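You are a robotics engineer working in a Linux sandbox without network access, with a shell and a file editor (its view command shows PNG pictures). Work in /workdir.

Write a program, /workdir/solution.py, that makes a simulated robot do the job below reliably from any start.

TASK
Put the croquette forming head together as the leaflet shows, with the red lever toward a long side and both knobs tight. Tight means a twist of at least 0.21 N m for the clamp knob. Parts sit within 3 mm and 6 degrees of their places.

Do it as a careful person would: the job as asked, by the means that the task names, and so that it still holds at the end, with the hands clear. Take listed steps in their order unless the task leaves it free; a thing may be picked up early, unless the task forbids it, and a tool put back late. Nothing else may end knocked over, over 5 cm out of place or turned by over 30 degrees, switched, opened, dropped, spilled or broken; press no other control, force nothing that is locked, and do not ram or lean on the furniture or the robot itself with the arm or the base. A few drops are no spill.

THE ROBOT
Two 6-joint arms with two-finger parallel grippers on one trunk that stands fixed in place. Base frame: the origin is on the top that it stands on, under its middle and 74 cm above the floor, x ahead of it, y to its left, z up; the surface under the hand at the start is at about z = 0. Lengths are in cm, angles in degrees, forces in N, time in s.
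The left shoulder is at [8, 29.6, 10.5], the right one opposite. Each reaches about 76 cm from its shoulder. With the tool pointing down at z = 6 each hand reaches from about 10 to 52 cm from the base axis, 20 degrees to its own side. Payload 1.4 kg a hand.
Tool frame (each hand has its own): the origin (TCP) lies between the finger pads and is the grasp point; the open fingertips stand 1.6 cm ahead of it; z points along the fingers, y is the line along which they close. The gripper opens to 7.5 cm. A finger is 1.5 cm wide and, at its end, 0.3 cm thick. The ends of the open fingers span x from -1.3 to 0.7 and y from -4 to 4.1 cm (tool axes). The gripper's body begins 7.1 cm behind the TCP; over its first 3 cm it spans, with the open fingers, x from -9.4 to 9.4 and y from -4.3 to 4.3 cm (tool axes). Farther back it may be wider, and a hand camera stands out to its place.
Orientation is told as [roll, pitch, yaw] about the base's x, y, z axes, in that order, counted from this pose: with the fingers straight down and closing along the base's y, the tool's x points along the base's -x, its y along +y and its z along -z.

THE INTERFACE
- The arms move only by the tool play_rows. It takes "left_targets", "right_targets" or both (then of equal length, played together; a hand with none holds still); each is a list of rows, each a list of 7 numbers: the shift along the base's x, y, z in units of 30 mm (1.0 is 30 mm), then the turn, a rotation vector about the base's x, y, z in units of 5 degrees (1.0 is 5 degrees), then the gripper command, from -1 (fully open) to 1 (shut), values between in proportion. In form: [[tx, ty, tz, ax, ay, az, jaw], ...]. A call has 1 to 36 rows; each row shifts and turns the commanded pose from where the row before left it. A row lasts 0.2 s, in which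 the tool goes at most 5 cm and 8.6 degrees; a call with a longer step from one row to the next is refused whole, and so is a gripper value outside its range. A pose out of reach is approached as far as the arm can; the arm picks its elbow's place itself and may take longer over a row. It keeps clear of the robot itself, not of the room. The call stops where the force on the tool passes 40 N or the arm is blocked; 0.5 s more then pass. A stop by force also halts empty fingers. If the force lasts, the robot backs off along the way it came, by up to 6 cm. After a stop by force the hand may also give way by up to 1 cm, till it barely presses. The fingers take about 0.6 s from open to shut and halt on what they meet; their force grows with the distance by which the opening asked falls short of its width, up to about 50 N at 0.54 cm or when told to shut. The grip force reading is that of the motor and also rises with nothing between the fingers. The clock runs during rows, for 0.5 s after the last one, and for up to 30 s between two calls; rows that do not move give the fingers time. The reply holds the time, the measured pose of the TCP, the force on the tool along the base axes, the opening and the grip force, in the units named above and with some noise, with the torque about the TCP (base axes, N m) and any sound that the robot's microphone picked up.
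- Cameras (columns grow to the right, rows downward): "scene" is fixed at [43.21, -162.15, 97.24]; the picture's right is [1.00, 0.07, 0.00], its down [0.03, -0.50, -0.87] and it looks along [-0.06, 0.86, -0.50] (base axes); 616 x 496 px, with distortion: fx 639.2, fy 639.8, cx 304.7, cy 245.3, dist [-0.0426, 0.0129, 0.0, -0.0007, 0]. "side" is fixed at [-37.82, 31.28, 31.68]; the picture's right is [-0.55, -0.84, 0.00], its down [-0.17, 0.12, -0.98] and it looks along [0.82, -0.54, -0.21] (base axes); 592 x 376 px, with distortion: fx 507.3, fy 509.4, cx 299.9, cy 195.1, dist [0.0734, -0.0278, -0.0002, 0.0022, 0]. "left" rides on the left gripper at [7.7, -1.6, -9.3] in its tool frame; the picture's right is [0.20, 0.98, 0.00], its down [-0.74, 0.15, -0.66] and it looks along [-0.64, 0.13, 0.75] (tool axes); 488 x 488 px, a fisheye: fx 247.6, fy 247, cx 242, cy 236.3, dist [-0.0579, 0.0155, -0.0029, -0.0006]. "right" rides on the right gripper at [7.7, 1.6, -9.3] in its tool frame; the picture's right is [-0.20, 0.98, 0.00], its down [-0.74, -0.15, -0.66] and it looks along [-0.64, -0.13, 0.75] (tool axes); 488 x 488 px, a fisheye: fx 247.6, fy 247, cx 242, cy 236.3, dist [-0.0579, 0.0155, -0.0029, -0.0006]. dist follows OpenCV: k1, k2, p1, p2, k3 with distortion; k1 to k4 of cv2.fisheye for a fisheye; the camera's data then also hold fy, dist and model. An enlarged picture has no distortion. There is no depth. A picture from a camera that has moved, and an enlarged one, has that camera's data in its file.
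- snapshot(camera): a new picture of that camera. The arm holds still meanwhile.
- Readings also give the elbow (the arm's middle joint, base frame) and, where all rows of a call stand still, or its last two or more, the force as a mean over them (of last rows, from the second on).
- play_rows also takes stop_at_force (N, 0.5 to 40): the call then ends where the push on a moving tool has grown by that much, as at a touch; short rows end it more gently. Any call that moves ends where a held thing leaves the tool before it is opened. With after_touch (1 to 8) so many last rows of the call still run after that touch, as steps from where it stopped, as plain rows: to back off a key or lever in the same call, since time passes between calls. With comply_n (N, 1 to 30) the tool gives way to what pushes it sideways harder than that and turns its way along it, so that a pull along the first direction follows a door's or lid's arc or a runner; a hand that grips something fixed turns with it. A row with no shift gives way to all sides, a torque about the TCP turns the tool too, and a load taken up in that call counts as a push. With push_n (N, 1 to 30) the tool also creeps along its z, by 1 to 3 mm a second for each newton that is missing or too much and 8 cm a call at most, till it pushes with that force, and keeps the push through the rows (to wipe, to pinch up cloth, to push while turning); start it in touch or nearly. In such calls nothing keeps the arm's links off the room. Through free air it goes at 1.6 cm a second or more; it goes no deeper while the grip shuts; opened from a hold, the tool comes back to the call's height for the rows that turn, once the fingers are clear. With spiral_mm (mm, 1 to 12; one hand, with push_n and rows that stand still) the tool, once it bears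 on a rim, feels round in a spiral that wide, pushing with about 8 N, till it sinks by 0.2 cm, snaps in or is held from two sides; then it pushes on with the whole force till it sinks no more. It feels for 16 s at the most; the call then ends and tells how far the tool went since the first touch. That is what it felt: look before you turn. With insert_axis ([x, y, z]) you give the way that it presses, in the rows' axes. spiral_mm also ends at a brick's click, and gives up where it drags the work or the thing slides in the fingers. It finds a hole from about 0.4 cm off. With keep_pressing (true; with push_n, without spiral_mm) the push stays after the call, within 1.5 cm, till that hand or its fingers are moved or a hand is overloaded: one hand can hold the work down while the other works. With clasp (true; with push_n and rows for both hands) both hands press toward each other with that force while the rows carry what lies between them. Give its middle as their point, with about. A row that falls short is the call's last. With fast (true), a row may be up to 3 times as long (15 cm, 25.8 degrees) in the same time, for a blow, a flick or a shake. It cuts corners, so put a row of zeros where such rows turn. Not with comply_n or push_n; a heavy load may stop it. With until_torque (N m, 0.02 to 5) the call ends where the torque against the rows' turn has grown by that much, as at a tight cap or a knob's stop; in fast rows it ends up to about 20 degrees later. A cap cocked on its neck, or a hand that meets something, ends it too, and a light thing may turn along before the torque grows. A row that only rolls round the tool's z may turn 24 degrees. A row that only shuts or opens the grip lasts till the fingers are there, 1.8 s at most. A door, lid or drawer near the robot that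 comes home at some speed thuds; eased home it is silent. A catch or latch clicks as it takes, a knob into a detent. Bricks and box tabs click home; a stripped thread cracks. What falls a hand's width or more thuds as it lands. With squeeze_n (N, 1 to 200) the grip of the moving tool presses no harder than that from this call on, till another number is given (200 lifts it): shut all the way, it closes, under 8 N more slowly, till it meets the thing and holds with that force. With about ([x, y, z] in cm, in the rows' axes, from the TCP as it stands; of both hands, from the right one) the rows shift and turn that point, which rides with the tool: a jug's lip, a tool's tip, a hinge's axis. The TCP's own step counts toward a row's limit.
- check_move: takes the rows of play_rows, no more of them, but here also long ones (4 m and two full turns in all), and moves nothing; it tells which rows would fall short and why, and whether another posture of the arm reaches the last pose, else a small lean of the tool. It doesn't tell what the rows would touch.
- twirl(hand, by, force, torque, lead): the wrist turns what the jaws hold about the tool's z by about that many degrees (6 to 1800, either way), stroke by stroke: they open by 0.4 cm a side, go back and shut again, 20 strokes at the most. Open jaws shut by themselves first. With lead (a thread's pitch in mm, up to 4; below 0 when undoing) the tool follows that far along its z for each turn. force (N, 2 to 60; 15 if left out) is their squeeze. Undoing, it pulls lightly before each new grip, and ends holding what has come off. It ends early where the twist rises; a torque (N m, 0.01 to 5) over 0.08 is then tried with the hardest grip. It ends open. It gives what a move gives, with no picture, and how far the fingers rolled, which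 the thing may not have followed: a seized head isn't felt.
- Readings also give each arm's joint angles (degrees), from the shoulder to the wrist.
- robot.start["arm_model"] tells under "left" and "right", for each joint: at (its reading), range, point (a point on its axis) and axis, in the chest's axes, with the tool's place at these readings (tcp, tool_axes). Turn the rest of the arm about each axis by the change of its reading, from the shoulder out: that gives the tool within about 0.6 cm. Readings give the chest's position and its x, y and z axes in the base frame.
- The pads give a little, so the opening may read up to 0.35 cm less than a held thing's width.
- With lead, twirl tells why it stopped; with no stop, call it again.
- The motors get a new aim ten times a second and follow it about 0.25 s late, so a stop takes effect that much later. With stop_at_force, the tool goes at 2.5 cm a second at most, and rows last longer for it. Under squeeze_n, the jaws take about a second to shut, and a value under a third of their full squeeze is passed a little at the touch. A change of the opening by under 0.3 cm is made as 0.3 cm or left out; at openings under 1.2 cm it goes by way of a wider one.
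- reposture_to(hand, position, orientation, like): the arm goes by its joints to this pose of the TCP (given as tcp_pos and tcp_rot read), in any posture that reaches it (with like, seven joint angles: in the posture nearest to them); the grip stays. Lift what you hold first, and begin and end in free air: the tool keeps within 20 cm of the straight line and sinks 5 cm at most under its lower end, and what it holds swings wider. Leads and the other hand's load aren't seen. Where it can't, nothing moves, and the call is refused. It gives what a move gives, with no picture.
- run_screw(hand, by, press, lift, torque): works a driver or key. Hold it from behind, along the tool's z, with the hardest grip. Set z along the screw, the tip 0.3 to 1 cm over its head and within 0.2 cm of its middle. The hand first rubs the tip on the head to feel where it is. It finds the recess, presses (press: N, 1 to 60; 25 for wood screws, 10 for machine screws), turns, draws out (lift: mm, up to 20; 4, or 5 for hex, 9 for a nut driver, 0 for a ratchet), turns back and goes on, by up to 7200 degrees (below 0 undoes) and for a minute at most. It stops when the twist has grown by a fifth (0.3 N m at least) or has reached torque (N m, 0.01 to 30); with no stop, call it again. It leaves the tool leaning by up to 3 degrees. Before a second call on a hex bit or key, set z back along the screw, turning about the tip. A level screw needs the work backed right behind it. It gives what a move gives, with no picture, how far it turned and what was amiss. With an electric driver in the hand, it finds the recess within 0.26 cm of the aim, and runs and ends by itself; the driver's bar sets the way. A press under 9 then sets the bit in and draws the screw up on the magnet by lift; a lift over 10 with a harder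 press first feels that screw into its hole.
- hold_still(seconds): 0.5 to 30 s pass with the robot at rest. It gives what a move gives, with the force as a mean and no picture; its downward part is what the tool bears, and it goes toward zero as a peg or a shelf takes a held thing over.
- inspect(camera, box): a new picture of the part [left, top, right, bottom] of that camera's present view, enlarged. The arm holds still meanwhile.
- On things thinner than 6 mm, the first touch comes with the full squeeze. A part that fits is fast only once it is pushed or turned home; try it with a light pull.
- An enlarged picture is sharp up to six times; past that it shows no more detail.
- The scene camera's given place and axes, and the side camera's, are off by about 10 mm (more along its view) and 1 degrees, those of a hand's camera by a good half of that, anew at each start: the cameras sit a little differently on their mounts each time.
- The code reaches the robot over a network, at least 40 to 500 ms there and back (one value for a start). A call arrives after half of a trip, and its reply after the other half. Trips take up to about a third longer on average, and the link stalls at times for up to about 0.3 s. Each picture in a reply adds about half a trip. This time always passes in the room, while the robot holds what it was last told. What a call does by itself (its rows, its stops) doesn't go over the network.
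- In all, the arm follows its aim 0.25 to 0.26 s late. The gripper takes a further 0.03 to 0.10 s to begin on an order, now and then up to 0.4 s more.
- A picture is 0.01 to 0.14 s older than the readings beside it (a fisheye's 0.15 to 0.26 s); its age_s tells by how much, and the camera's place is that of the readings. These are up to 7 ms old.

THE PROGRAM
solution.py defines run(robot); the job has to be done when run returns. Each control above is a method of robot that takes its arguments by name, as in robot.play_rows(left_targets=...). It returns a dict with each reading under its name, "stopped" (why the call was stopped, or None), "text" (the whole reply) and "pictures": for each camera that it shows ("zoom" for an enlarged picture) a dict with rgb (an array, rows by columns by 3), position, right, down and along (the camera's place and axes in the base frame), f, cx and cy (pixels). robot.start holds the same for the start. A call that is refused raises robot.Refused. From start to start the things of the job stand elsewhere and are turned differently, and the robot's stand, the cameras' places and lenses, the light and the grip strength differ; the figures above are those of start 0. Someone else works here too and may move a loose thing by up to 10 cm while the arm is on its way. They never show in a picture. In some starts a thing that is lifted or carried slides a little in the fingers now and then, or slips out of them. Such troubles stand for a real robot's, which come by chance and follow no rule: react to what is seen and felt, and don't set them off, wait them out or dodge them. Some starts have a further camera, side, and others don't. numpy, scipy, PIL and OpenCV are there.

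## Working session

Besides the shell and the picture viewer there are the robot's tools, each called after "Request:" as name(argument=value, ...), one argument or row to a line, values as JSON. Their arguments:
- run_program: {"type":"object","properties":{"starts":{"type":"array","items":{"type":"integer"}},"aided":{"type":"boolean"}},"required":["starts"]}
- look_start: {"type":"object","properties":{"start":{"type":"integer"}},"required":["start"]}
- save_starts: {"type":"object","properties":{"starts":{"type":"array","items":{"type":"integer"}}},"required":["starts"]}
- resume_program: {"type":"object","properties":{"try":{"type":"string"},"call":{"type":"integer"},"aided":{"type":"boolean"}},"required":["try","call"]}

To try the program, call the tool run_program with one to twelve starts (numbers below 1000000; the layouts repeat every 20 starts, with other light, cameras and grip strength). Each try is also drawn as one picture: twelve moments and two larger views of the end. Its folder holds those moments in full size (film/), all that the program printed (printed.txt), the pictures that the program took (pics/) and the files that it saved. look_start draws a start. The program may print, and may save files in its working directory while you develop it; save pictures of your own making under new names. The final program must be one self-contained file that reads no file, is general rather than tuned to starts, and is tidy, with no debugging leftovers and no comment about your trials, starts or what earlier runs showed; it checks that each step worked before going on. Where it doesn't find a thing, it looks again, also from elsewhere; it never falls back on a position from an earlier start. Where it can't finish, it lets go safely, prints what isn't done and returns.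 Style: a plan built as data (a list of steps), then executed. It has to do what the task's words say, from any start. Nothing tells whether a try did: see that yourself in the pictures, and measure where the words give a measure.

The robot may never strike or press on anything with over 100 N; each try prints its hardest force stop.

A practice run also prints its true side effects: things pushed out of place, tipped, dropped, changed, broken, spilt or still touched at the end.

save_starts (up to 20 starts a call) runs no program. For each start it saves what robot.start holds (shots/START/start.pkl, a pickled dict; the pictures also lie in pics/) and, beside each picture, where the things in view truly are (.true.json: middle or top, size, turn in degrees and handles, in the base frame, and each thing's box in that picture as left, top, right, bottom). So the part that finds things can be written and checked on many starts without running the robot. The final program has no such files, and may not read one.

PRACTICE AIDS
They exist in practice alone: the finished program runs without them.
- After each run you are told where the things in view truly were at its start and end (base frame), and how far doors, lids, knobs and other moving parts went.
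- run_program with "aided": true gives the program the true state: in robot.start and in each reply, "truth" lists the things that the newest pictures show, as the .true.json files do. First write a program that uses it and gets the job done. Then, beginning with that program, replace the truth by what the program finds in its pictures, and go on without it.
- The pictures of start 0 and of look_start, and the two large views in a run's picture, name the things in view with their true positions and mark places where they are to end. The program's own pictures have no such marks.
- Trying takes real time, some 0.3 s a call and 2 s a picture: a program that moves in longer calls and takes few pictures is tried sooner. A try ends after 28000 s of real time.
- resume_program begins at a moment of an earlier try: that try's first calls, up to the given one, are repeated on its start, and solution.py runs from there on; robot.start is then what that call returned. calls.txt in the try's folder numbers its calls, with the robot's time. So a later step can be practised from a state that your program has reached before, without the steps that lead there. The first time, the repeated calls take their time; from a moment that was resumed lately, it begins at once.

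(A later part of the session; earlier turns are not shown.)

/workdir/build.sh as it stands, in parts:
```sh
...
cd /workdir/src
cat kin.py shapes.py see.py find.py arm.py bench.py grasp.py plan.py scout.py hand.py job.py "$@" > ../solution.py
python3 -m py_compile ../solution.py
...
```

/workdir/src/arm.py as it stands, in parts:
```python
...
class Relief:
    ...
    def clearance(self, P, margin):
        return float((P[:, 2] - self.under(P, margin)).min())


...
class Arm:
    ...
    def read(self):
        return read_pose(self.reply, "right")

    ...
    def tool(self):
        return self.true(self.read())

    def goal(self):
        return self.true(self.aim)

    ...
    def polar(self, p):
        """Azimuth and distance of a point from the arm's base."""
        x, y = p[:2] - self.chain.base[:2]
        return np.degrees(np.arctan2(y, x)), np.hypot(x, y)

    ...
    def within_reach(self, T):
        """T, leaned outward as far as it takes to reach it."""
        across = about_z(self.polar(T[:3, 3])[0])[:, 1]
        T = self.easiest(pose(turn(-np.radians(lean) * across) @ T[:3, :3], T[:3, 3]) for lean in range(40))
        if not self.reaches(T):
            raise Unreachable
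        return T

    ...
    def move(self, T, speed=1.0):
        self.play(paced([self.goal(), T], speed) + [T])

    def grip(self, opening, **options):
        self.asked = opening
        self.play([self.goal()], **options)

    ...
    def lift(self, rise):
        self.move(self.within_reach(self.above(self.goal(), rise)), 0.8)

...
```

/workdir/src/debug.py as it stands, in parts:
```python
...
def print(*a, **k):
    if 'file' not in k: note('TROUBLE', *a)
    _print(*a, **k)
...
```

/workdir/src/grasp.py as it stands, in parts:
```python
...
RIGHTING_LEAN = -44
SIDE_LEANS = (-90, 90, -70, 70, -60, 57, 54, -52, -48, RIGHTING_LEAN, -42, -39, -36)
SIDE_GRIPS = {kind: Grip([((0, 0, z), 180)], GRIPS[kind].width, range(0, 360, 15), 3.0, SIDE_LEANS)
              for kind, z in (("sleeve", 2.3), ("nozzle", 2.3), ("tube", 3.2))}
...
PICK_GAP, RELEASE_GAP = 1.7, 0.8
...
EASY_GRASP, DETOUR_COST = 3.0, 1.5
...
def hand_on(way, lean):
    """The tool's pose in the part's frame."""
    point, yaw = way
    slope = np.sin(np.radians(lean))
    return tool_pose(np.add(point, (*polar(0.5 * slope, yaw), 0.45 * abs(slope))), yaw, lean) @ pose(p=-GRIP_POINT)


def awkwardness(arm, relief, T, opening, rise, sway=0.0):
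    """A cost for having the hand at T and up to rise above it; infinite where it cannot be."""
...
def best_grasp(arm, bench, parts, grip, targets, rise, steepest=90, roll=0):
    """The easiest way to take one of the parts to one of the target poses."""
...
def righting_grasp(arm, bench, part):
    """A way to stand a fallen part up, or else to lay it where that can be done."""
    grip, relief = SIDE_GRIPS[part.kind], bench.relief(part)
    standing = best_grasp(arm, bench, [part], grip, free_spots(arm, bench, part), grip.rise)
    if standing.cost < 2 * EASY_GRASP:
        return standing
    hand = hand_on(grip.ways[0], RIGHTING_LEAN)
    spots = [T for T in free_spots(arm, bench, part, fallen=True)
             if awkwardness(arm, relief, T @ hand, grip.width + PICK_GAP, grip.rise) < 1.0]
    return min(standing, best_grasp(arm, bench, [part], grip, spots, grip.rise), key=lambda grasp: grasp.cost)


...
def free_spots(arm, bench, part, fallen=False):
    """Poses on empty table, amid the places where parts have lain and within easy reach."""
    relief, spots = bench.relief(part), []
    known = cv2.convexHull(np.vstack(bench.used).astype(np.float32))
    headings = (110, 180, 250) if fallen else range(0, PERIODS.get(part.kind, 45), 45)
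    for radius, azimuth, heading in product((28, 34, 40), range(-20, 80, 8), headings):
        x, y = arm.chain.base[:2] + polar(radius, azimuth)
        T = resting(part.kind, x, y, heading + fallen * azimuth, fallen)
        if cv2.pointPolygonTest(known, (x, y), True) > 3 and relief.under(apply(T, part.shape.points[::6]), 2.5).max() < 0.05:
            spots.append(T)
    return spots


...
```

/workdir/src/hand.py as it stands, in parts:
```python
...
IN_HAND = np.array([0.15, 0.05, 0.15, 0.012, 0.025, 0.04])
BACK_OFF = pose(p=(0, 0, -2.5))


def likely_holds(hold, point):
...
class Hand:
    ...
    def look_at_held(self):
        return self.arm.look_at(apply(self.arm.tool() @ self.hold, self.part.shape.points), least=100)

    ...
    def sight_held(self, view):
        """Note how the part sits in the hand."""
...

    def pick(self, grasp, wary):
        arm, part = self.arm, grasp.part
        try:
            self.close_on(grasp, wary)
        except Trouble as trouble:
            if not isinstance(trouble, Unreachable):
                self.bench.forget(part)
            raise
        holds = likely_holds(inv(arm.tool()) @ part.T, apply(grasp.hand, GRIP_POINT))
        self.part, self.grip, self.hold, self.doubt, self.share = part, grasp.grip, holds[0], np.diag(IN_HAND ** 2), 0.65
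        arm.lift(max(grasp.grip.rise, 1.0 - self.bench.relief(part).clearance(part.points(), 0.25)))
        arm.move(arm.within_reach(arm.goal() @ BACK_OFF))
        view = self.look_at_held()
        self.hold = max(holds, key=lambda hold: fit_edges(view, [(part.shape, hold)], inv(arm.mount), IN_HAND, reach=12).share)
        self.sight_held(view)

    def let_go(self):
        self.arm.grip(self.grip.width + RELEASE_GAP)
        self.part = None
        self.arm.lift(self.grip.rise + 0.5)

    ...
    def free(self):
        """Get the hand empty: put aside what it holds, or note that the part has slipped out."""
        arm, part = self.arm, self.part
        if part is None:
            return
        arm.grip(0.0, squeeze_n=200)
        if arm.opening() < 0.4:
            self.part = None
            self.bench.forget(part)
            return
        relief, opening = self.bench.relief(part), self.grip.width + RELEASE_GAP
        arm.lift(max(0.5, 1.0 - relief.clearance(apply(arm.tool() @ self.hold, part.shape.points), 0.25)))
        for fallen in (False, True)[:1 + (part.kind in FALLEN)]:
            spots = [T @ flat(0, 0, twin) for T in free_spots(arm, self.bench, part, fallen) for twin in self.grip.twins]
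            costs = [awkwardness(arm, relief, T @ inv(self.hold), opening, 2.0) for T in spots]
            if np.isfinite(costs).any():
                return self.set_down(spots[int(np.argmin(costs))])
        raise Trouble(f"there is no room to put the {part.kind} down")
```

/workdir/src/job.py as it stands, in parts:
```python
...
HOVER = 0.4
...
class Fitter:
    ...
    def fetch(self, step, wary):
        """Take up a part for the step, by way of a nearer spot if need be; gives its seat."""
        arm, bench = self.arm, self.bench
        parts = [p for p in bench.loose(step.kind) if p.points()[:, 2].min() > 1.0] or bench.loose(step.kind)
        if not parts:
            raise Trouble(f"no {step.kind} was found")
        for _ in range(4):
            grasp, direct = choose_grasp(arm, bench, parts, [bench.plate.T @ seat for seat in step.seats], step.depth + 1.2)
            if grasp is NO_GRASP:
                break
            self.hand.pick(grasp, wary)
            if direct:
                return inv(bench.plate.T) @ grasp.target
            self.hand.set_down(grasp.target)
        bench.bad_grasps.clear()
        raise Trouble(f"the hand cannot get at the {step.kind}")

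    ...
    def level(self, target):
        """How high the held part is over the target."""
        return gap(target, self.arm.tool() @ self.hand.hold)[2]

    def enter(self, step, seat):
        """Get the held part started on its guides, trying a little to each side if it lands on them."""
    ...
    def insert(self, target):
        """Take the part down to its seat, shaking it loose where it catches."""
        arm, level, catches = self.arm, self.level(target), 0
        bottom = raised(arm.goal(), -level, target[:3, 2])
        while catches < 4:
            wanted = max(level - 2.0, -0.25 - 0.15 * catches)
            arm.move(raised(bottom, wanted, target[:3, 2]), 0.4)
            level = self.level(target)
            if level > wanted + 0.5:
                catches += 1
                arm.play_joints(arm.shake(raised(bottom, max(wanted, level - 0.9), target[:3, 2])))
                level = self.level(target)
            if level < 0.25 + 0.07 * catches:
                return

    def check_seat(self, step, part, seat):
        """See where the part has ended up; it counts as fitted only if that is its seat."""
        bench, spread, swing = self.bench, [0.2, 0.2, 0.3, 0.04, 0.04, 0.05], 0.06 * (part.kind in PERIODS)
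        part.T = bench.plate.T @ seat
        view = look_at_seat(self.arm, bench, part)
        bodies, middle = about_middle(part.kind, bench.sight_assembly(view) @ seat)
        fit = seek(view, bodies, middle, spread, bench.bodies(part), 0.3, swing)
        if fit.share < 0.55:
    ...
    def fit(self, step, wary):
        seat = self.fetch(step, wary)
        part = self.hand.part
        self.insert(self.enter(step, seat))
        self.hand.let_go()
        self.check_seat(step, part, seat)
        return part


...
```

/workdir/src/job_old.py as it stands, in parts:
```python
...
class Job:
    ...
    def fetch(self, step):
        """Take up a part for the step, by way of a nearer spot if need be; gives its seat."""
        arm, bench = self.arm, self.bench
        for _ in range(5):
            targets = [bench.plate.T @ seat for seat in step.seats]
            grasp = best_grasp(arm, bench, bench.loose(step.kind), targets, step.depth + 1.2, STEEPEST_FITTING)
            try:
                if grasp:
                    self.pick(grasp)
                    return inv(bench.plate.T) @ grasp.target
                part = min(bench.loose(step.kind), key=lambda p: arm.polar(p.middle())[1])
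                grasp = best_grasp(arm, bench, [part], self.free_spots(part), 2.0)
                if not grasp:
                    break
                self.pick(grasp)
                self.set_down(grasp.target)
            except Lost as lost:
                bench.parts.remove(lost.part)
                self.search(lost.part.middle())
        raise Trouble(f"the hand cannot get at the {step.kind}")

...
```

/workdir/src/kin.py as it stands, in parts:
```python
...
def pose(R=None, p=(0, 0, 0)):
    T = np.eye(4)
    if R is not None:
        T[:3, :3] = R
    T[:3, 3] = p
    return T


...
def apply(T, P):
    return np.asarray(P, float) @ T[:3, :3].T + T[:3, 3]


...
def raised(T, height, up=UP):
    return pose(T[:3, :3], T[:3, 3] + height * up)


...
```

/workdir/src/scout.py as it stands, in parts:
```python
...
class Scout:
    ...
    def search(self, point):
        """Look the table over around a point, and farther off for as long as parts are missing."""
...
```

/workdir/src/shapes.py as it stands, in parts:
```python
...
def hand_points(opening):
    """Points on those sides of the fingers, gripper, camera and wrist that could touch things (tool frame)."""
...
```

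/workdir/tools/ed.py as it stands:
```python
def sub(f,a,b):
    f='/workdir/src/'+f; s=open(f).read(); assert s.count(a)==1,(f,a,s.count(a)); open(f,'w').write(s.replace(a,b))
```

```bash
cd /workdir; cat > /tmp/e.py <<'E'
exec(open('/workdir/tools/ed.py').read())
sub('grasp.py','SIDE_LEANS = (-90, 90, -70, 70, -60, 57, 54, -52, -48, RIGHTING_LEAN, -42, -39, -36)','SIDE_LEANS = (-90, 90, -70, 70, -60, 57, 54, RIGHTING_LEAN, -42, -39, -36)')
sub('grasp.py','''    grip, relief = SIDE_GRIPS[part.kind], bench.relief(part)
    standing = best_grasp(arm, bench, [part], grip, free_spots(arm, bench, part), grip.rise)
    if standing.cost < 2 * EASY_GRASP:
        return standing
    hand = hand_on(grip.ways[0], RIGHTING_LEAN)
    spots = [T for T in free_spots(arm, bench, part, fallen=True)
             if awkwardness(arm, relief, T @ hand, grip.width + PICK_GAP, grip.rise) < 1.0]
    return min(standing, best_grasp(arm, bench, [part], grip, spots, grip.rise), key=lambda grasp: grasp.cost)
''','''    grip, relief, lying = SIDE_GRIPS[part.kind], bench.relief(part), free_spots(arm, bench, part, fallen=True)
    hand = hand_on(grip.ways[0], RIGHTING_LEAN)
    handy = [T for T in lying if awkwardness(arm, relief, T @ hand, grip.width + PICK_GAP, grip.rise) < 1.0]
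    for spots, most in ((free_spots(arm, bench, part), 2 * EASY_GRASP), (handy, np.inf), (lying, np.inf)):
        grasp = best_grasp(arm, bench, [part], grip, spots, grip.rise)
        if grasp.cost < most:
            break
    return grasp
''')
sub('grasp.py','headings = (110, 180, 250) if fallen','headings = (0, 110, 180, 250) if fallen')
sub('job.py','''        for _ in range(4):
            grasp, direct''','''        for _ in range(5):
            grasp, direct''')
sub('hand.py','''BACK_OFF = pose(p=(0, 0, -2.5))
''','''BACK_OFF = pose(p=(0, 0, -2.5))
SIDESTEPS = [np.r_[polar(r, a), 0.7] for r in (0, 0.7, 1.4, 2.0) for a in range(0, 360, 30)]
''')
sub('hand.py','''    def pick(self, grasp, wary):
''','''    def lift_clear(self, rise):
        """Raise the held part over its neighbours; off the table it first draws away from them, so as not to catch on one."""
        arm, relief = self.arm, self.bench.relief(self.part)
        points = apply(arm.tool() @ self.hold, self.part.shape.points)
        if points[:, 2].min() < 1.0:
            both = np.vstack([points, apply(arm.tool(), hand_points(round(arm.opening(), 1)))])
            step = max(SIDESTEPS, key=lambda step: sum(relief.clearance(both + step, room) > 0 for room in (0.25, 0.75, 1.25)))
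            if step[:2].any():
                arm.move(arm.within_reach(pose(p=step) @ arm.goal()), 0.4)
                points += step
        arm.lift(max(rise, 1.0 - relief.clearance(points, 1.0)))

    def pick(self, grasp, wary):
''')
sub('hand.py','''        arm.lift(max(grasp.grip.rise, 1.0 - self.bench.relief(part).clearance(part.points(), 0.25)))
''','''        self.lift_clear(grasp.grip.rise)
''')
sub('hand.py','''        relief, opening = self.bench.relief(part), self.grip.width + RELEASE_GAP
        arm.lift(max(0.5, 1.0 - relief.clearance(apply(arm.tool() @ self.hold, part.shape.points), 0.25)))
''','''        self.lift_clear(0.5)
        relief, opening = self.bench.relief(part), self.grip.width + RELEASE_GAP
''')
sub('job.py','''        """Take the part down to its seat, shaking it loose where it catches."""''','''        """Take the part down to its seat, shaking it loose where it catches; tells whether it got there."""''')
sub('job.py','''            if level < 0.25 + 0.07 * catches:
                return

''','''            if level < 0.25 + 0.07 * catches:
                return True
        return False

    def draw_off(self, step, target):
        """Take a part that has jammed back off its guides."""
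        self.arm.move(raised(self.arm.tool(), step.depth + HOVER + 1.0 - self.level(target), target[:3, 2]), 0.4)
        self.hand.sight_held(self.hand.look_at_held())

''')
sub('job.py','''        self.insert(self.enter(step, seat))
        self.hand.let_go()
''','''        for last_try in (False, False, True):
            target = self.enter(step, seat)
            if self.insert(target) or last_try:
                break
            self.draw_off(step, target)
        self.hand.let_go()
''')
E
python3 /tmp/e.py; grep -A75 "STEP 12 second knob on its stud $" runs/025_start48/log.txt | cut -c1-200 | grep -v REPLATE
```

```text
 567 2033 STEP 12 second knob on its stud 
 567 2047   pick knob cost 4.6 az/r [ 8.04 69.08] q [ 8. 65. 42. 20. 96. 35.] lean 53
 570 2059    fit v166 knob share 0.61 n 224 [ 0.19  0.02  0.46  0.61 -0.43 -0.03]
 571 2061    settle [ 0.   -0.08  0.26 -0.32 -0.02  0.3 ] [-9.7 -1.5 -1.7] q [ 8. 60. 46. 21. 96. 35.] cmd-q [ 0.1 -0.2  1.  -0.8  0.2  0.7]
 572 2063    fit v167 knob share 0.59 n 225 [-0.   -0.37 -0.21 -0.57  0.18 -0.01]
 573 2066    settle [ 0.01 -0.06  0.05 -0.12  0.16  0.02] [4.9 0.9 0.9] q [ 8. 60. 46. 21. 96. 35.] cmd-q [ 0.1 -0.4  1.5 -1.2  0.2  0.7]
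 574 2067    fit v168 knob share 0.59 n 227 [-0.01  0.07  0.11  0.05 -0.02  0.07]
 577 2071    lower [ 0.23  0.07  0.37  0.01 -0.98 -0.04] [8.3 0.6 2.2]
 580 2075   FORGET knob [ 74.58 -20.62   0.36]
 580 2075 TROUBLE second knob on its stud: the fingers missed the knob
 580 2075 STEP 12 second knob on its stud AGAIN
 585 2087 SEARCH [ 72.53 -20.82   4.55]
 591 2098   part knob [ 74.24 -19.42] 0
 591 2098 SEARCHED []
 591 2112   pick knob cost 4.9 az/r [ 8.82 69.06] q [ 10.  66.  41.  22. 102.  39.] lean 53
 594 2124    fit v174 knob share 0.58 n 224 [-0.    0.23  0.37 -0.75 -0.05  0.04]
 595 2127    settle [ 0.    0.11  0.09  0.19 -0.15  0.16] [-2.9 -1.2 -0.5] q [ 10.  60.  45.  22. 102.  39.] cmd-q [ 0.  -0.1  1.  -0.7  0.4  0.6]
 596 2128    fit v175 knob share 0.52 n 227 [-0.04 -0.12  0.    0.06  0.07 -0.03]
 599 2132    lower [ 0.19  0.15  0.27  0.24 -0.8   0.07] [1.3 0.4 1. ]
 603 2143    fit v176 knob share 0.25 n 201 [-0.05 -0.01  0.05  0.35 -0.54 -4.21]
 603 2143    fit v176 knob share 0.29 n 218 [-0.03 -0.02  0.13 -0.39 -0.03  5.89]
 603 2143    fit v176 knob share 0.29 n 218 [-0.03 -0.02  0.13 -0.39 -0.03  5.89]
 603 2143   SLID? [ 0.37 -0.1  -0.14  3.07  6.7   3.11]
 603 2143    fit v176 knob share 0.31 n 213 [ 0.03 -0.09  0.08 -0.   -1.1   5.25]
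 603 2143 TROUBLE second knob on its stud: the knob is not in the hand as it should be
 603 2143 STEP 12 second knob on its stud AGAIN
 605 2160   SETDOWN knob [ 32.31 -20.43]
 607 2191    fit v177 knob share 0.27 n 222 [ 0.11  0.04 -0.2  -0.34 -0.69  1.51]
 607 2191   SLID? [ 0.37 -0.1  -0.14  3.07  6.7   3.11]
 607 2191    fit v177 knob share 0.22 n 217 [ 0.02  0.01  0.01 -0.14 -0.31  1.19]
 608 2197    settle [-0.05  0.08 -0.21 -0.17  0.36  0.07] [ 0.8 -0.4  0.9] q [ -0. -20. 158.  -3.  55.  -0.] cmd-q [-0.3 -0.1  0.7 -1.  -0.1  0.6]
 612 2204    touched [ 32.26 -20.77   3.02] [ 31.97 -20.99   2.81] [1.3 0.2 0.1]
 619 2217 SEARCH [ 70.64 -19.51   4.9 ]
 625 2229 SEARCHED []
 625 2231   pick knob cost 0.4 az/r [20. 28.] q [ 20.   1. 126.  38.  88.   1.] lean 14
 628 2239    fit v183 knob share 0.65 n 196 [ 0.56  0.39  0.25 -0.79  0.78 -0.14]
 629 2243    settle [ 0.16  0.04  0.03  0.17 -0.45  0.22] [-0.1  0.2  0.4] q [ 22.   0. 121.  44.  90.   2.] cmd-q [ 0.  -0.2  0.7 -0.3  0.2  0.7]
 630 2244    fit v184 knob share 0.60 n 196 [ 0.04 -0.09 -0.03 -0.32  0.08  0.03]
 632 2247    lower [ 0.09  0.03  0.03  0.1  -0.18  0.01] [-0.2 -0.2 -0.2]
 636 2254    fit v185 knob share 0.67 n 146 [-0.06 -0.02  0.04 -0.49  0.76  1.57]
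 636 2254    fit v185 knob share 0.66 n 146 [-0.06 -0.02  0.04 -0.46  0.76  1.47]
 636 2254    fit v185 knob share 0.67 n 146 [-0.06 -0.02  0.04 -0.49  0.76  1.57]
 636 2254   picked w 2.89 hold vs plan [-0.06  0.05 -0.04  1.22  0.4  -1.39]
 638 2261    fit v186 knob share 0.73 n 147 [-0.01 -0.01  0.03 -0.28  0.04  0.9 ]
 638 2261    fit v186 plate share 0.55 n 700 [ 0.   -0.19  0.13 -0.18  0.12 -0.2 ]
 638 2261    fit v186 plate share 0.72 n 557 [-0.   -0.04 -0.02  0.07 -0.04  0.24]
 639 2267    settle [-0.03 -0.09 -0.18 -0.07  0.27 -0.08] [0.8 0.6 0.5] q [23. 29. 73. 63. 90.  0.] cmd-q [ 0.1 -0.5  0.9 -0.7  0.3  0.7]
 640 2269    fit v187 knob share 0.73 n 148 [ 0.01 -0.01 -0.01  0.05  0.04  0.01]
 640 2269    fit v187 plate share 0.54 n 700 [-0.13  0.11  0.16 -0.14  0.15 -0.24]
 640 2269    fit v187 plate share 0.71 n 519 [-0.   -0.05 -0.02  0.06 -0.06  0.31]
 640 2269   MISS 0.123 [-0.04  0.09 -0.2   0.16  0.24  0.  ]
 641 2276    settle [-0.    0.05 -0.25 -0.27  0.19 -0.15] [1.8 0.2 0.4] q [23. 29. 73. 63. 90.  0.] cmd-q [-0.1 -0.8  0.9 -0.6 -0.   0.4]
 642 2278    fit v188 knob share 0.74 n 148 [ 0.   -0.    0.   -0.06 -0.03  0.22]
 642 2278    fit v188 plate share 0.53 n 700 [ 0.04 -0.05  0.18 -0.14  0.14  0.15]
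 642 2278    fit v188 plate share 0.70 n 512 [-0.   -0.05 -0.02  0.05 -0.05  0.29]
 642 2278   MISS 0.015 [-0.01 -0.   -0.27  0.07  0.25  0.  ]
 642 2278   level [-0.01 -0.    0.83  0.06  0.25 -0.  ] [1.8 0.2 0.4]
 643 2285   level [-0.03 -0.13  0.04 -0.07  0.21 -0.13] [2.1 0.8 0.1]
 643 2285   insert
 643 2285   level [-0.03 -0.13  0.04 -0.07  0.21 -0.13] [2.1 0.8 0.1]
 644 2293   level [ 0.   -0.1   0.05 -0.26 -0.15 -0.13] [3.2 1.6 3.1]
 646 2299   check
 647 2301    fit v189 plate share 0.54 n 700 [-0.02  0.08  0.21 -0.09  0.08 -0.13]
 647 2301    fit v189 knob share 0.70 n 196 [-0.05 -0.07  0.05 -1.29  1.27  0.15]
 647 2301 STEP 13 second knob screwed tight 
 650 2310    settle [ 0.07  0.03  0.17  0.23  0.07 -0.04] [1.7 0.4 0.4] q [ 25.  35.  67.  78.  81. -87.] cmd-q [-0.  -0.5  1.1 -0.6 -0.1  0.4]
 651 2311    fit v190 plate share 0.54 n 543 [ 0.24  0.05  0.16 -0.18  0.44  0.05]
 651 2311    fit v190 knob share 0.71 n 195 [-0.09  0.01  0.04  0.68 -0.06 -0.69]
 651 2311   KNOB height 0.82 plate [ 50.61 -19.08] 137.3
 653 2366   RUN 0.05 w 2.92
 656 2378    settle [-0.04  0.04  0.08  0.23  0.07  0.06] [ 1.1 -0.4 -0.8] q [ 25.  34.  68.  77.  81. -86.] cmd-q [-0.1 -0.4  0.9 -0.5 -0.   0.5]
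 657 2379    fit v191 plate share 0.53 n 560 [ 0.01  0.03  0.14 -0.15  0.4  -0.02]
 657 2379    fit v191 knob share 0.73 n 195 [-0.09  0.01 -0.05  0.91 -0.13 -1.27]
 657 2379   KNOB height 0.76 plate [ 50.58 -19.1 ] 137.3
```

```bash
cd /workdir; python3 - <<'E'
import re,glob
# how insertions ended
for f in sorted(glob.glob('runs/02[25]*/log.txt')):
    L=open(f).read().split('\n');out=[];step=None
    for i,l in enumerate(L):
        m=re.search(r'STEP (\d+)',l)
        if m: step=m.group(1)
        if l.endswith('  insert'):
            lv=[];j=i+1
            while 'check' not in L[j] and 'TROUBLE' not in L[j]:
                m=re.search(r'level \[(.*?)\]',L[j])
                if m: lv.append(float(m.group(1).split()[2]))
                j+=1
            if len(lv)>5 or lv[-1]>.35: out.append((step,lv))
    print(f[5:16],out)
E
```

```text
022_start28 [('8', [4.67, 2.96, 1.57, 1.29, 0.22, 0.0])]
022_start29 []
022_start30 []
022_start37 [('8', [4.83, 3.1, 1.5, 0.91, 0.8, 0.72, 0.05])]
022_start43 [('7', [4.8, 3.12, 1.59, 0.9, 0.82, 0.72, 0.63, 0.55, 0.33])]
022_start44 [('8', [4.97, 3.17, 2.22, 1.9, 1.11, 0.89, 0.74, 0.66, 0.47, 0.06])]
022_start45 []
022_start47 []
025_start46 []
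025_start48 [('8', [5.04, 3.04, 1.32, 0.85, 0.63, 0.6, 0.4, 0.35, 0.09])]
025_start52 []
025_start53 [('8', [4.96, 3.11, 1.4, 0.46, 0.37, 0.31, 0.05])]
025_start54 [('8', [4.93, 3.02, 1.59, 0.92, 0.52, 0.26])]
025_start55 [('8', [5.15, 3.05, 1.67, 1.22, 0.59, 0.48, 0.44, 0.02]), ('9', [1.86, 0.81, 0.8, 0.79, 0.79, 0.78, 0.8, 0.77, 0.46]), ('9', [1.87, 1.72, 1.77, 1.72, 1.75, 1.7, 1.74, 1.7, 1.75])]
025_start56 [('7', [5.02, 3.06, 1.38, 0.51, 0.36, 0.35, -0.05])]
025_start57 []
025_start58 [('9', [1.81, 0.83, 0.85, 0.85, 0.85, 0.84, 0.85, 0.84, 0.86])]
025_start59 []
025_start63 [('7', [4.86, 2.98, 1.47, 1.02, 0.99, 0.92, 0.85, 0.57, 0.1]), ('8', [5.06, 3.0, 1.23, 0.6, 0.53, 0.48, 0.12])]
025_start67 [('8', [5.06, 3.06, 1.92, 0.99, 0.24, 0.0])]
```

```bash
cd /workdir && ls && wc -l src/*.py && cat build.sh && cat src/cfg.py 2>/dev/null; ls tools
```

```text
__pycache__
build.sh
pics
runs
shots
solution.py
src
st25_1.pkl
start0
tools
   318 src/arm.py
   137 src/bench.py
     1 src/cfg.py
   110 src/debug.py
    23 src/exp1.py
    13 src/exp10.py
    18 src/exp2.py
    13 src/exp3.py
    33 src/exp4.py
    15 src/exp5.py
     9 src/exp6.py
    23 src/exp7.py
    36 src/exp8.py
    22 src/exp9.py
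    30 src/exp_common.py
   168 src/find.py
   166 src/grasp.py
   157 src/hand.py
   296 src/job.py
   399 src/job_old.py
   151 src/kin.py
   125 src/kin_old.py
    10 src/log.py
    19 src/main_dev.py
    27 src/plan.py
   108 src/scout.py
   177 src/see.py
   282 src/shapes.py
  2886 total
#!/bin/bash
cd /workdir/src
cat kin.py shapes.py see.py find.py arm.py bench.py grasp.py plan.py scout.py hand.py job.py "$@" > ../solution.py
python3 -m py_compile ../solution.py
python3 /workdir/tools/names.py

cal005.pkl
dev.py
ed.py
fits005.pkl
mont.py
names.py
ov.py
par1.pkl
params.py
plot.py
rect.py
res1.pkl
res18.pkl
res3.pkl
t1.py
t10.py
t11.py
t12.py
t13.py
t14.py
t15.py
t16.py
t17.py
t18.py
t19.py
t2.py
t20.py
t21.py
t22.py
t23.py
t24.py
t3.py
t4.py
t5.py
t6.py
t7.py
t8.py
t9.py
tl.sh
```

```bash
cd /workdir && cat src/job.py
```

```text
# ---------------------------------------------------------------- fitting parts

HOVER = 0.4
PROBES = [(0, 0, 0)] * 2 + [(*polar(r, a), 0) for r, turns in ((0.08, (0, 180, 90, 270)), (0.15, (45, 225, 135, 315))) for a in turns]
MATING = {"jaw": [PIN, (*JAW_TIP, 0)], "ring": [(3.1, 0, 0), (-3.1, 0, 0)], "bridge": [(STUD_X, 0, 0), (-STUD_X, 0, 0)]}
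SLACK = {"jaw": 1.0, "ring": 1.6, "bridge": 1.0, "sleeve": 1.2, "knob": 0.8, "nozzle": 0.7, "tube": 1.0}


def misalignment(kind, miss):
    """How far the part's holes and edges are off sideways, measured against the play that they have."""
    points = np.array(MATING.get(kind, [(0, 0, 0)]), float)
    return np.hypot(*(miss[:3] + np.cross(miss[3:], points))[:, :2].T).max() / SLACK[kind]


def look_at_seat(arm, bench, part):
    plate = bench.plate.points()
    near = np.linalg.norm(plate[:, :2] - part.middle()[:2], axis=1) < 8.5
    return arm.look_at(np.vstack([part.points(), plate[near]]))


class Fitter:
    """Carries out the Fitting steps."""

    def __init__(self, hand):
        self.hand, self.arm, self.bench = hand, hand.arm, hand.bench

    def fetch(self, step, wary):
        """Take up a part for the step, by way of a nearer spot if need be; gives its seat."""
        arm, bench = self.arm, self.bench
        parts = [p for p in bench.loose(step.kind) if p.points()[:, 2].min() > 1.0] or bench.loose(step.kind)
        if not parts:
            raise Trouble(f"no {step.kind} was found")
        for _ in range(5):
            grasp, direct = choose_grasp(arm, bench, parts, [bench.plate.T @ seat for seat in step.seats], step.depth + 1.2)
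            if grasp is NO_GRASP:
                break
            self.hand.pick(grasp, wary)
            if direct:
                return inv(bench.plate.T) @ grasp.target
            self.hand.set_down(grasp.target)
        bench.bad_grasps.clear()
        raise Trouble(f"the hand cannot get at the {step.kind}")

    def line_up(self, step, seat):
        """Bring the held part to rest just over the seat; gives the seat's pose as last seen."""
        arm, hand, part, lift = self.arm, self.hand, self.hand.part, pose(p=(step.depth + HOVER) * UP)
        target = self.bench.plate.T @ seat
        for look in range(7):
            if look:
                arm.settle(target @ lift @ inv(hand.hold), 0.6)
            part.T = arm.tool() @ hand.hold
            view = look_at_seat(arm, self.bench, part)
            hand.sight_held(view)
            target = self.bench.sight_guides(view, step.onto) @ seat
            if arm.margin(target @ inv(hand.hold)) < 0 or self.bench.relief(part).clearance(
                    apply(target @ inv(hand.hold), hand_points(round(arm.opening(), 1))), 0.0) < -0.5:
                raise Trouble(f"the {part.kind} has slid too far in the fingers")
            miss = gap(target @ lift, part.T)
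            if part.kind not in PERIODS:
                target, miss[5] = target @ flat(0, 0, np.degrees(miss[5])), 0
            if look and misalignment(part.kind, miss) < 0.07 + 0.01 * look and abs(miss[2]) < 0.3:
                break
        return target

    def level(self, target):
        """How high the held part is over the target."""
        return gap(target, self.arm.tool() @ self.hand.hold)[2]

    def enter(self, step, seat):
        """Get the held part started on its guides, trying a little to each side if it lands on them."""
        arm = self.arm
        over = max(step.depth + HOVER, STUD_TOP - seat[2, 3]) + 1.0
        self.hand.carry(raised(self.bench.plate.T @ seat, over) @ inv(self.hand.hold))
        for aside in PROBES:
            target = self.line_up(step, seat @ pose(p=np.add(step.bias, aside)))
            above, wanted = arm.goal(), step.depth - (0.95 if step.kind == "jaw" else 0.7)
            arm.move(raised(above, wanted - self.level(target), target[:3, 2]), 0.4)
            if self.level(target) < wanted + 0.35:
                return target
            arm.move(raised(above, 0.8))
        raise Trouble(f"the {step.kind} does not go on")

    def insert(self, target):
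        """Take the part down to its seat, shaking it loose where it catches; tells whether it got there."""
        arm, level, catches = self.arm, self.level(target), 0
        bottom = raised(arm.goal(), -level, target[:3, 2])
        while catches < 4:
            wanted = max(level - 2.0, -0.25 - 0.15 * catches)
            arm.move(raised(bottom, wanted, target[:3, 2]), 0.4)
            level = self.level(target)
            if level > wanted + 0.5:
                catches += 1
                arm.play_joints(arm.shake(raised(bottom, max(wanted, level - 0.9), target[:3, 2])))
                level = self.level(target)
            if level < 0.25 + 0.07 * catches:
                return True
        return False

    def draw_off(self, step, target):
        """Take a part that has jammed back off its guides."""
        self.arm.move(raised(self.arm.tool(), step.depth + HOVER + 1.0 - self.level(target), target[:3, 2]), 0.4)
        self.hand.sight_held(self.hand.look_at_held())

    def check_seat(self, step, part, seat):
        """See where the part has ended up; it counts as fitted only if that is its seat."""
        bench, spread, swing = self.bench, [0.2, 0.2, 0.3, 0.04, 0.04, 0.05], 0.06 * (part.kind in PERIODS)
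        part.T = bench.plate.T @ seat
        view = look_at_seat(self.arm, bench, part)
        bodies, middle = about_middle(part.kind, bench.sight_assembly(view) @ seat)
        fit = seek(view, bodies, middle, spread, bench.bodies(part), 0.3, swing)
        if fit.share < 0.55:
            fits = [seek(view, bodies, raised(middle, level), spread, bench.bodies(part), 1.0, 4 * swing)
                    for level in np.arange(0, step.depth + 0.3, 0.35)]
            fit = max([fit] + [f for f in fits if f.share > fit.share + 0.08], key=lambda f: f.share)
        shift, sight_line = fit.X[:3, 3] - middle[:3, 3], unit(middle[:3, 3] - view.T[:3, 3])
        shift -= 0.5 * (shift @ sight_line) * sight_line
        if fit.share < 0.4:
            bench.forget(part)
            raise Trouble(f"the {part.kind} is not at its place")
        if np.linalg.norm(shift) > 0.28 or np.linalg.norm(gap(middle, fit.X)[3:]) > np.radians(5):
            part.T = fit.X @ bodies[0][1]
            raise Trouble(f"the {part.kind} does not sit right")
        part.seat = seat

    def fit(self, step, wary):
        seat = self.fetch(step, wary)
        part = self.hand.part
        for last_try in (False, False, True):
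            target = self.enter(step, seat)
            if self.insert(target) or last_try:
                break
            self.draw_off(step, target)
        self.hand.let_go()
        self.check_seat(step, part, seat)
        return part


# ---------------------------------------------------------------- screwing the knobs down

# Torques (N m) beyond what the hand feels when it turns a free knob.
SNUG, TIGHT, TIGHT_ENOUGH = 0.11, 0.39, 0.28
RUNNING_SQUEEZE, FULL_SQUEEZE = 20, 200
MOST_TURNS = 10


class Screwer:
    """Carries out the Screwing steps."""

    def __init__(self, hand):
        self.hand, self.arm, self.bench = hand, hand.arm, hand.bench

    def sight_knob(self, knob, seat):
        """Look at a knob on its stud; gives its height above the seat."""
        bench = self.bench
        view = look_at_seat(self.arm, bench, knob)
        target = bench.sight_assembly(view, knob) @ seat
        expected = raised(target, knob.seat[2, 3] - seat[2, 3])
        fit = seek(view, [(knob.shape, np.eye(4))], expected, [0.05, 0.05, 0.3, 0.02, 0.02, 0.1], bench.bodies(knob), 0.1, 0)
        if fit.share < 0.4:
            bench.forget(knob)
            raise Trouble("the knob is not on its stud")
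        height = gap(target, fit.X)[2]
        knob.seat, knob.T = raised(seat, max(height, 0)), fit.X
        return height

    def take(self, knob, seat, hand, squeeze):
        """Shut the fingers on the knob; gives the pose of its foot."""
        arm = self.arm
        for _ in range(3):
            arm.settle(pose(p=knob.T[:3, 3]) @ hand, 0.3)
            self.sight_knob(knob, seat)
            foot = pose(p=knob.T[:3, 3])
            if np.linalg.norm(gap(foot @ hand, arm.tool())[:3] * [1, 0.6, 0.6]) < 0.22:
                break
        arm.grip(0.0, squeeze_n=squeeze)
        if not self.hand.has(GRIPS["knob"]):
            raise Trouble("the fingers missed the knob")
        return foot

    def run_down(self, foot, stroke):
        """Turn the knob through one stroke; gives the torque at its end, or infinity if that rose on the way."""
        try:
            self.arm.play(paced([self.arm.goal()] + [foot @ hand for hand in stroke[1:]], 3.0), until_torque=0.12)
        except Halted:
            return np.inf
        return self.arm.twist()

    def tighten(self, foot, stroke, idle):
        """Turn the knob a few degrees at a time; tells whether it took the full torque."""
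        torques = [0.0] * 4
        for turned in range(3, STROKE_STEP * (len(stroke) - 1) + 1, 3):
            self.arm.play([foot @ flat(0, 0, -turned) @ stroke[0]] * 2)
            torques.append(self.arm.twist() - idle)
            if np.mean(torques[-2:]) > TIGHT:
                return True
        return np.mean(torques[-5:]) > TIGHT_ENOUGH

    def swing_to(self, foot, stroke, start):
        """Take the open fingers round the knob to that pose of the stroke."""
        arm = self.arm
        now = int(np.argmin([np.linalg.norm(gap(foot @ hand, arm.tool())[3:]) for hand in stroke]))
        way = stroke[start:now][::-1] if start < now else stroke[min(now + 1, start):start + 1]
        arm.play(paced([arm.goal()] + [raised(foot @ hand, 0.3) for hand in way], 3.0))

    def screw(self, step):
        arm, rise = self.arm, GRIPS["knob"].rise
        knob = min((p for p in self.bench.fitted() if p.kind == "knob"), key=lambda p: np.linalg.norm(gap(p.seat, step.seat)[:3]))
        stroke = best_stroke(arm, self.bench, knob)
        middle, idling, snug = max(0, len(stroke) // 2 - 3), [], False
        self.hand.reach(raised(pose(p=knob.T[:3, 3]) @ stroke[0], rise), KNOB_OPENING)
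        for _ in range(MOST_TURNS * 360 // (STROKE_STEP * (len(stroke) - 1))):
            idle, tight = np.median(idling or [0.05]), False
            try:
                if snug:
                    foot = self.take(knob, step.seat, stroke[middle], FULL_SQUEEZE)
                    snug, tight = False, self.tighten(foot, stroke[middle:middle + 7], idle)
                else:
                    foot = self.take(knob, step.seat, stroke[0], RUNNING_SQUEEZE)
                    idling.append(self.run_down(foot, stroke))
                    snug = idling[-1] > idle + SNUG
                    idling = [torque for torque in idling if torque < 0.3]
            finally:
                arm.grip(KNOB_OPENING, squeeze_n=FULL_SQUEEZE)
            if tight:
                arm.lift(rise + 0.5)
                if self.sight_knob(knob, step.seat) > 0.5:
                    raise Trouble("the knob is stiff but not down")
                return knob
            self.swing_to(foot, stroke, middle if snug else 0)
        raise Trouble("the knob does not get tight")


# ---------------------------------------------------------------- working through the plan

ATTEMPTS = 7


class Job:
    def __init__(self, robot):
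        self.arm = Arm(robot)
        self.bench = Bench(self.arm.chain.base)
        self.scout, self.hand = Scout(self.arm, self.bench), Hand(self.arm, self.bench)
        self.fitter, self.screwer = Fitter(self.hand), Screwer(self.hand)
        self.done = {}

    def pending(self):
        """The steps that are not done, or whose part is no longer in place."""
        return [step for step in PLAN if self.done.get(step.name) not in self.bench.fitted()]

    def take_stock(self, step, troubled):
        """Make sure that the hand is empty and the map is good enough for the step."""
        where = self.arm.tool()[:3, 3]
        self.hand.free()
        if not self.bench.parts:
            self.scout.survey()
        elif troubled:
            self.scout.find_plate_again()
            self.scout.search(where)
        if isinstance(step, Fitting) and not self.bench.loose(step.kind):
            self.scout.search(self.bench.plate.middle())

    def work(self):
        failures, troubled = Counter(), False
        while self.pending():
            step = self.pending()[0]
            try:
                self.take_stock(step, troubled)
                self.done[step.name] = self.fitter.fit(step, not troubled) if isinstance(step, Fitting) else self.screwer.screw(step)
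                troubled = False
            except Trouble as trouble:
                print(f"{step.name}: {trouble}")
                failures[step.name] += 1
                troubled = True
                if failures[step.name] == ATTEMPTS:
                    return

    def withdraw(self):
        """End with the hand empty and away from the work."""
        for _ in range(3):
            with suppress(Trouble):
                self.hand.free()
                self.scout.go(self.arm.station(-20, 22, 16))
                return


def run(robot):
    park_left_arm(robot)
    job = Job(robot)
    try:
        job.work()
    finally:
        job.withdraw()
    left = [step.name for step in job.pending()]
    print("Not done: " + "; ".join(left) if left else "The forming head is put together.")
```

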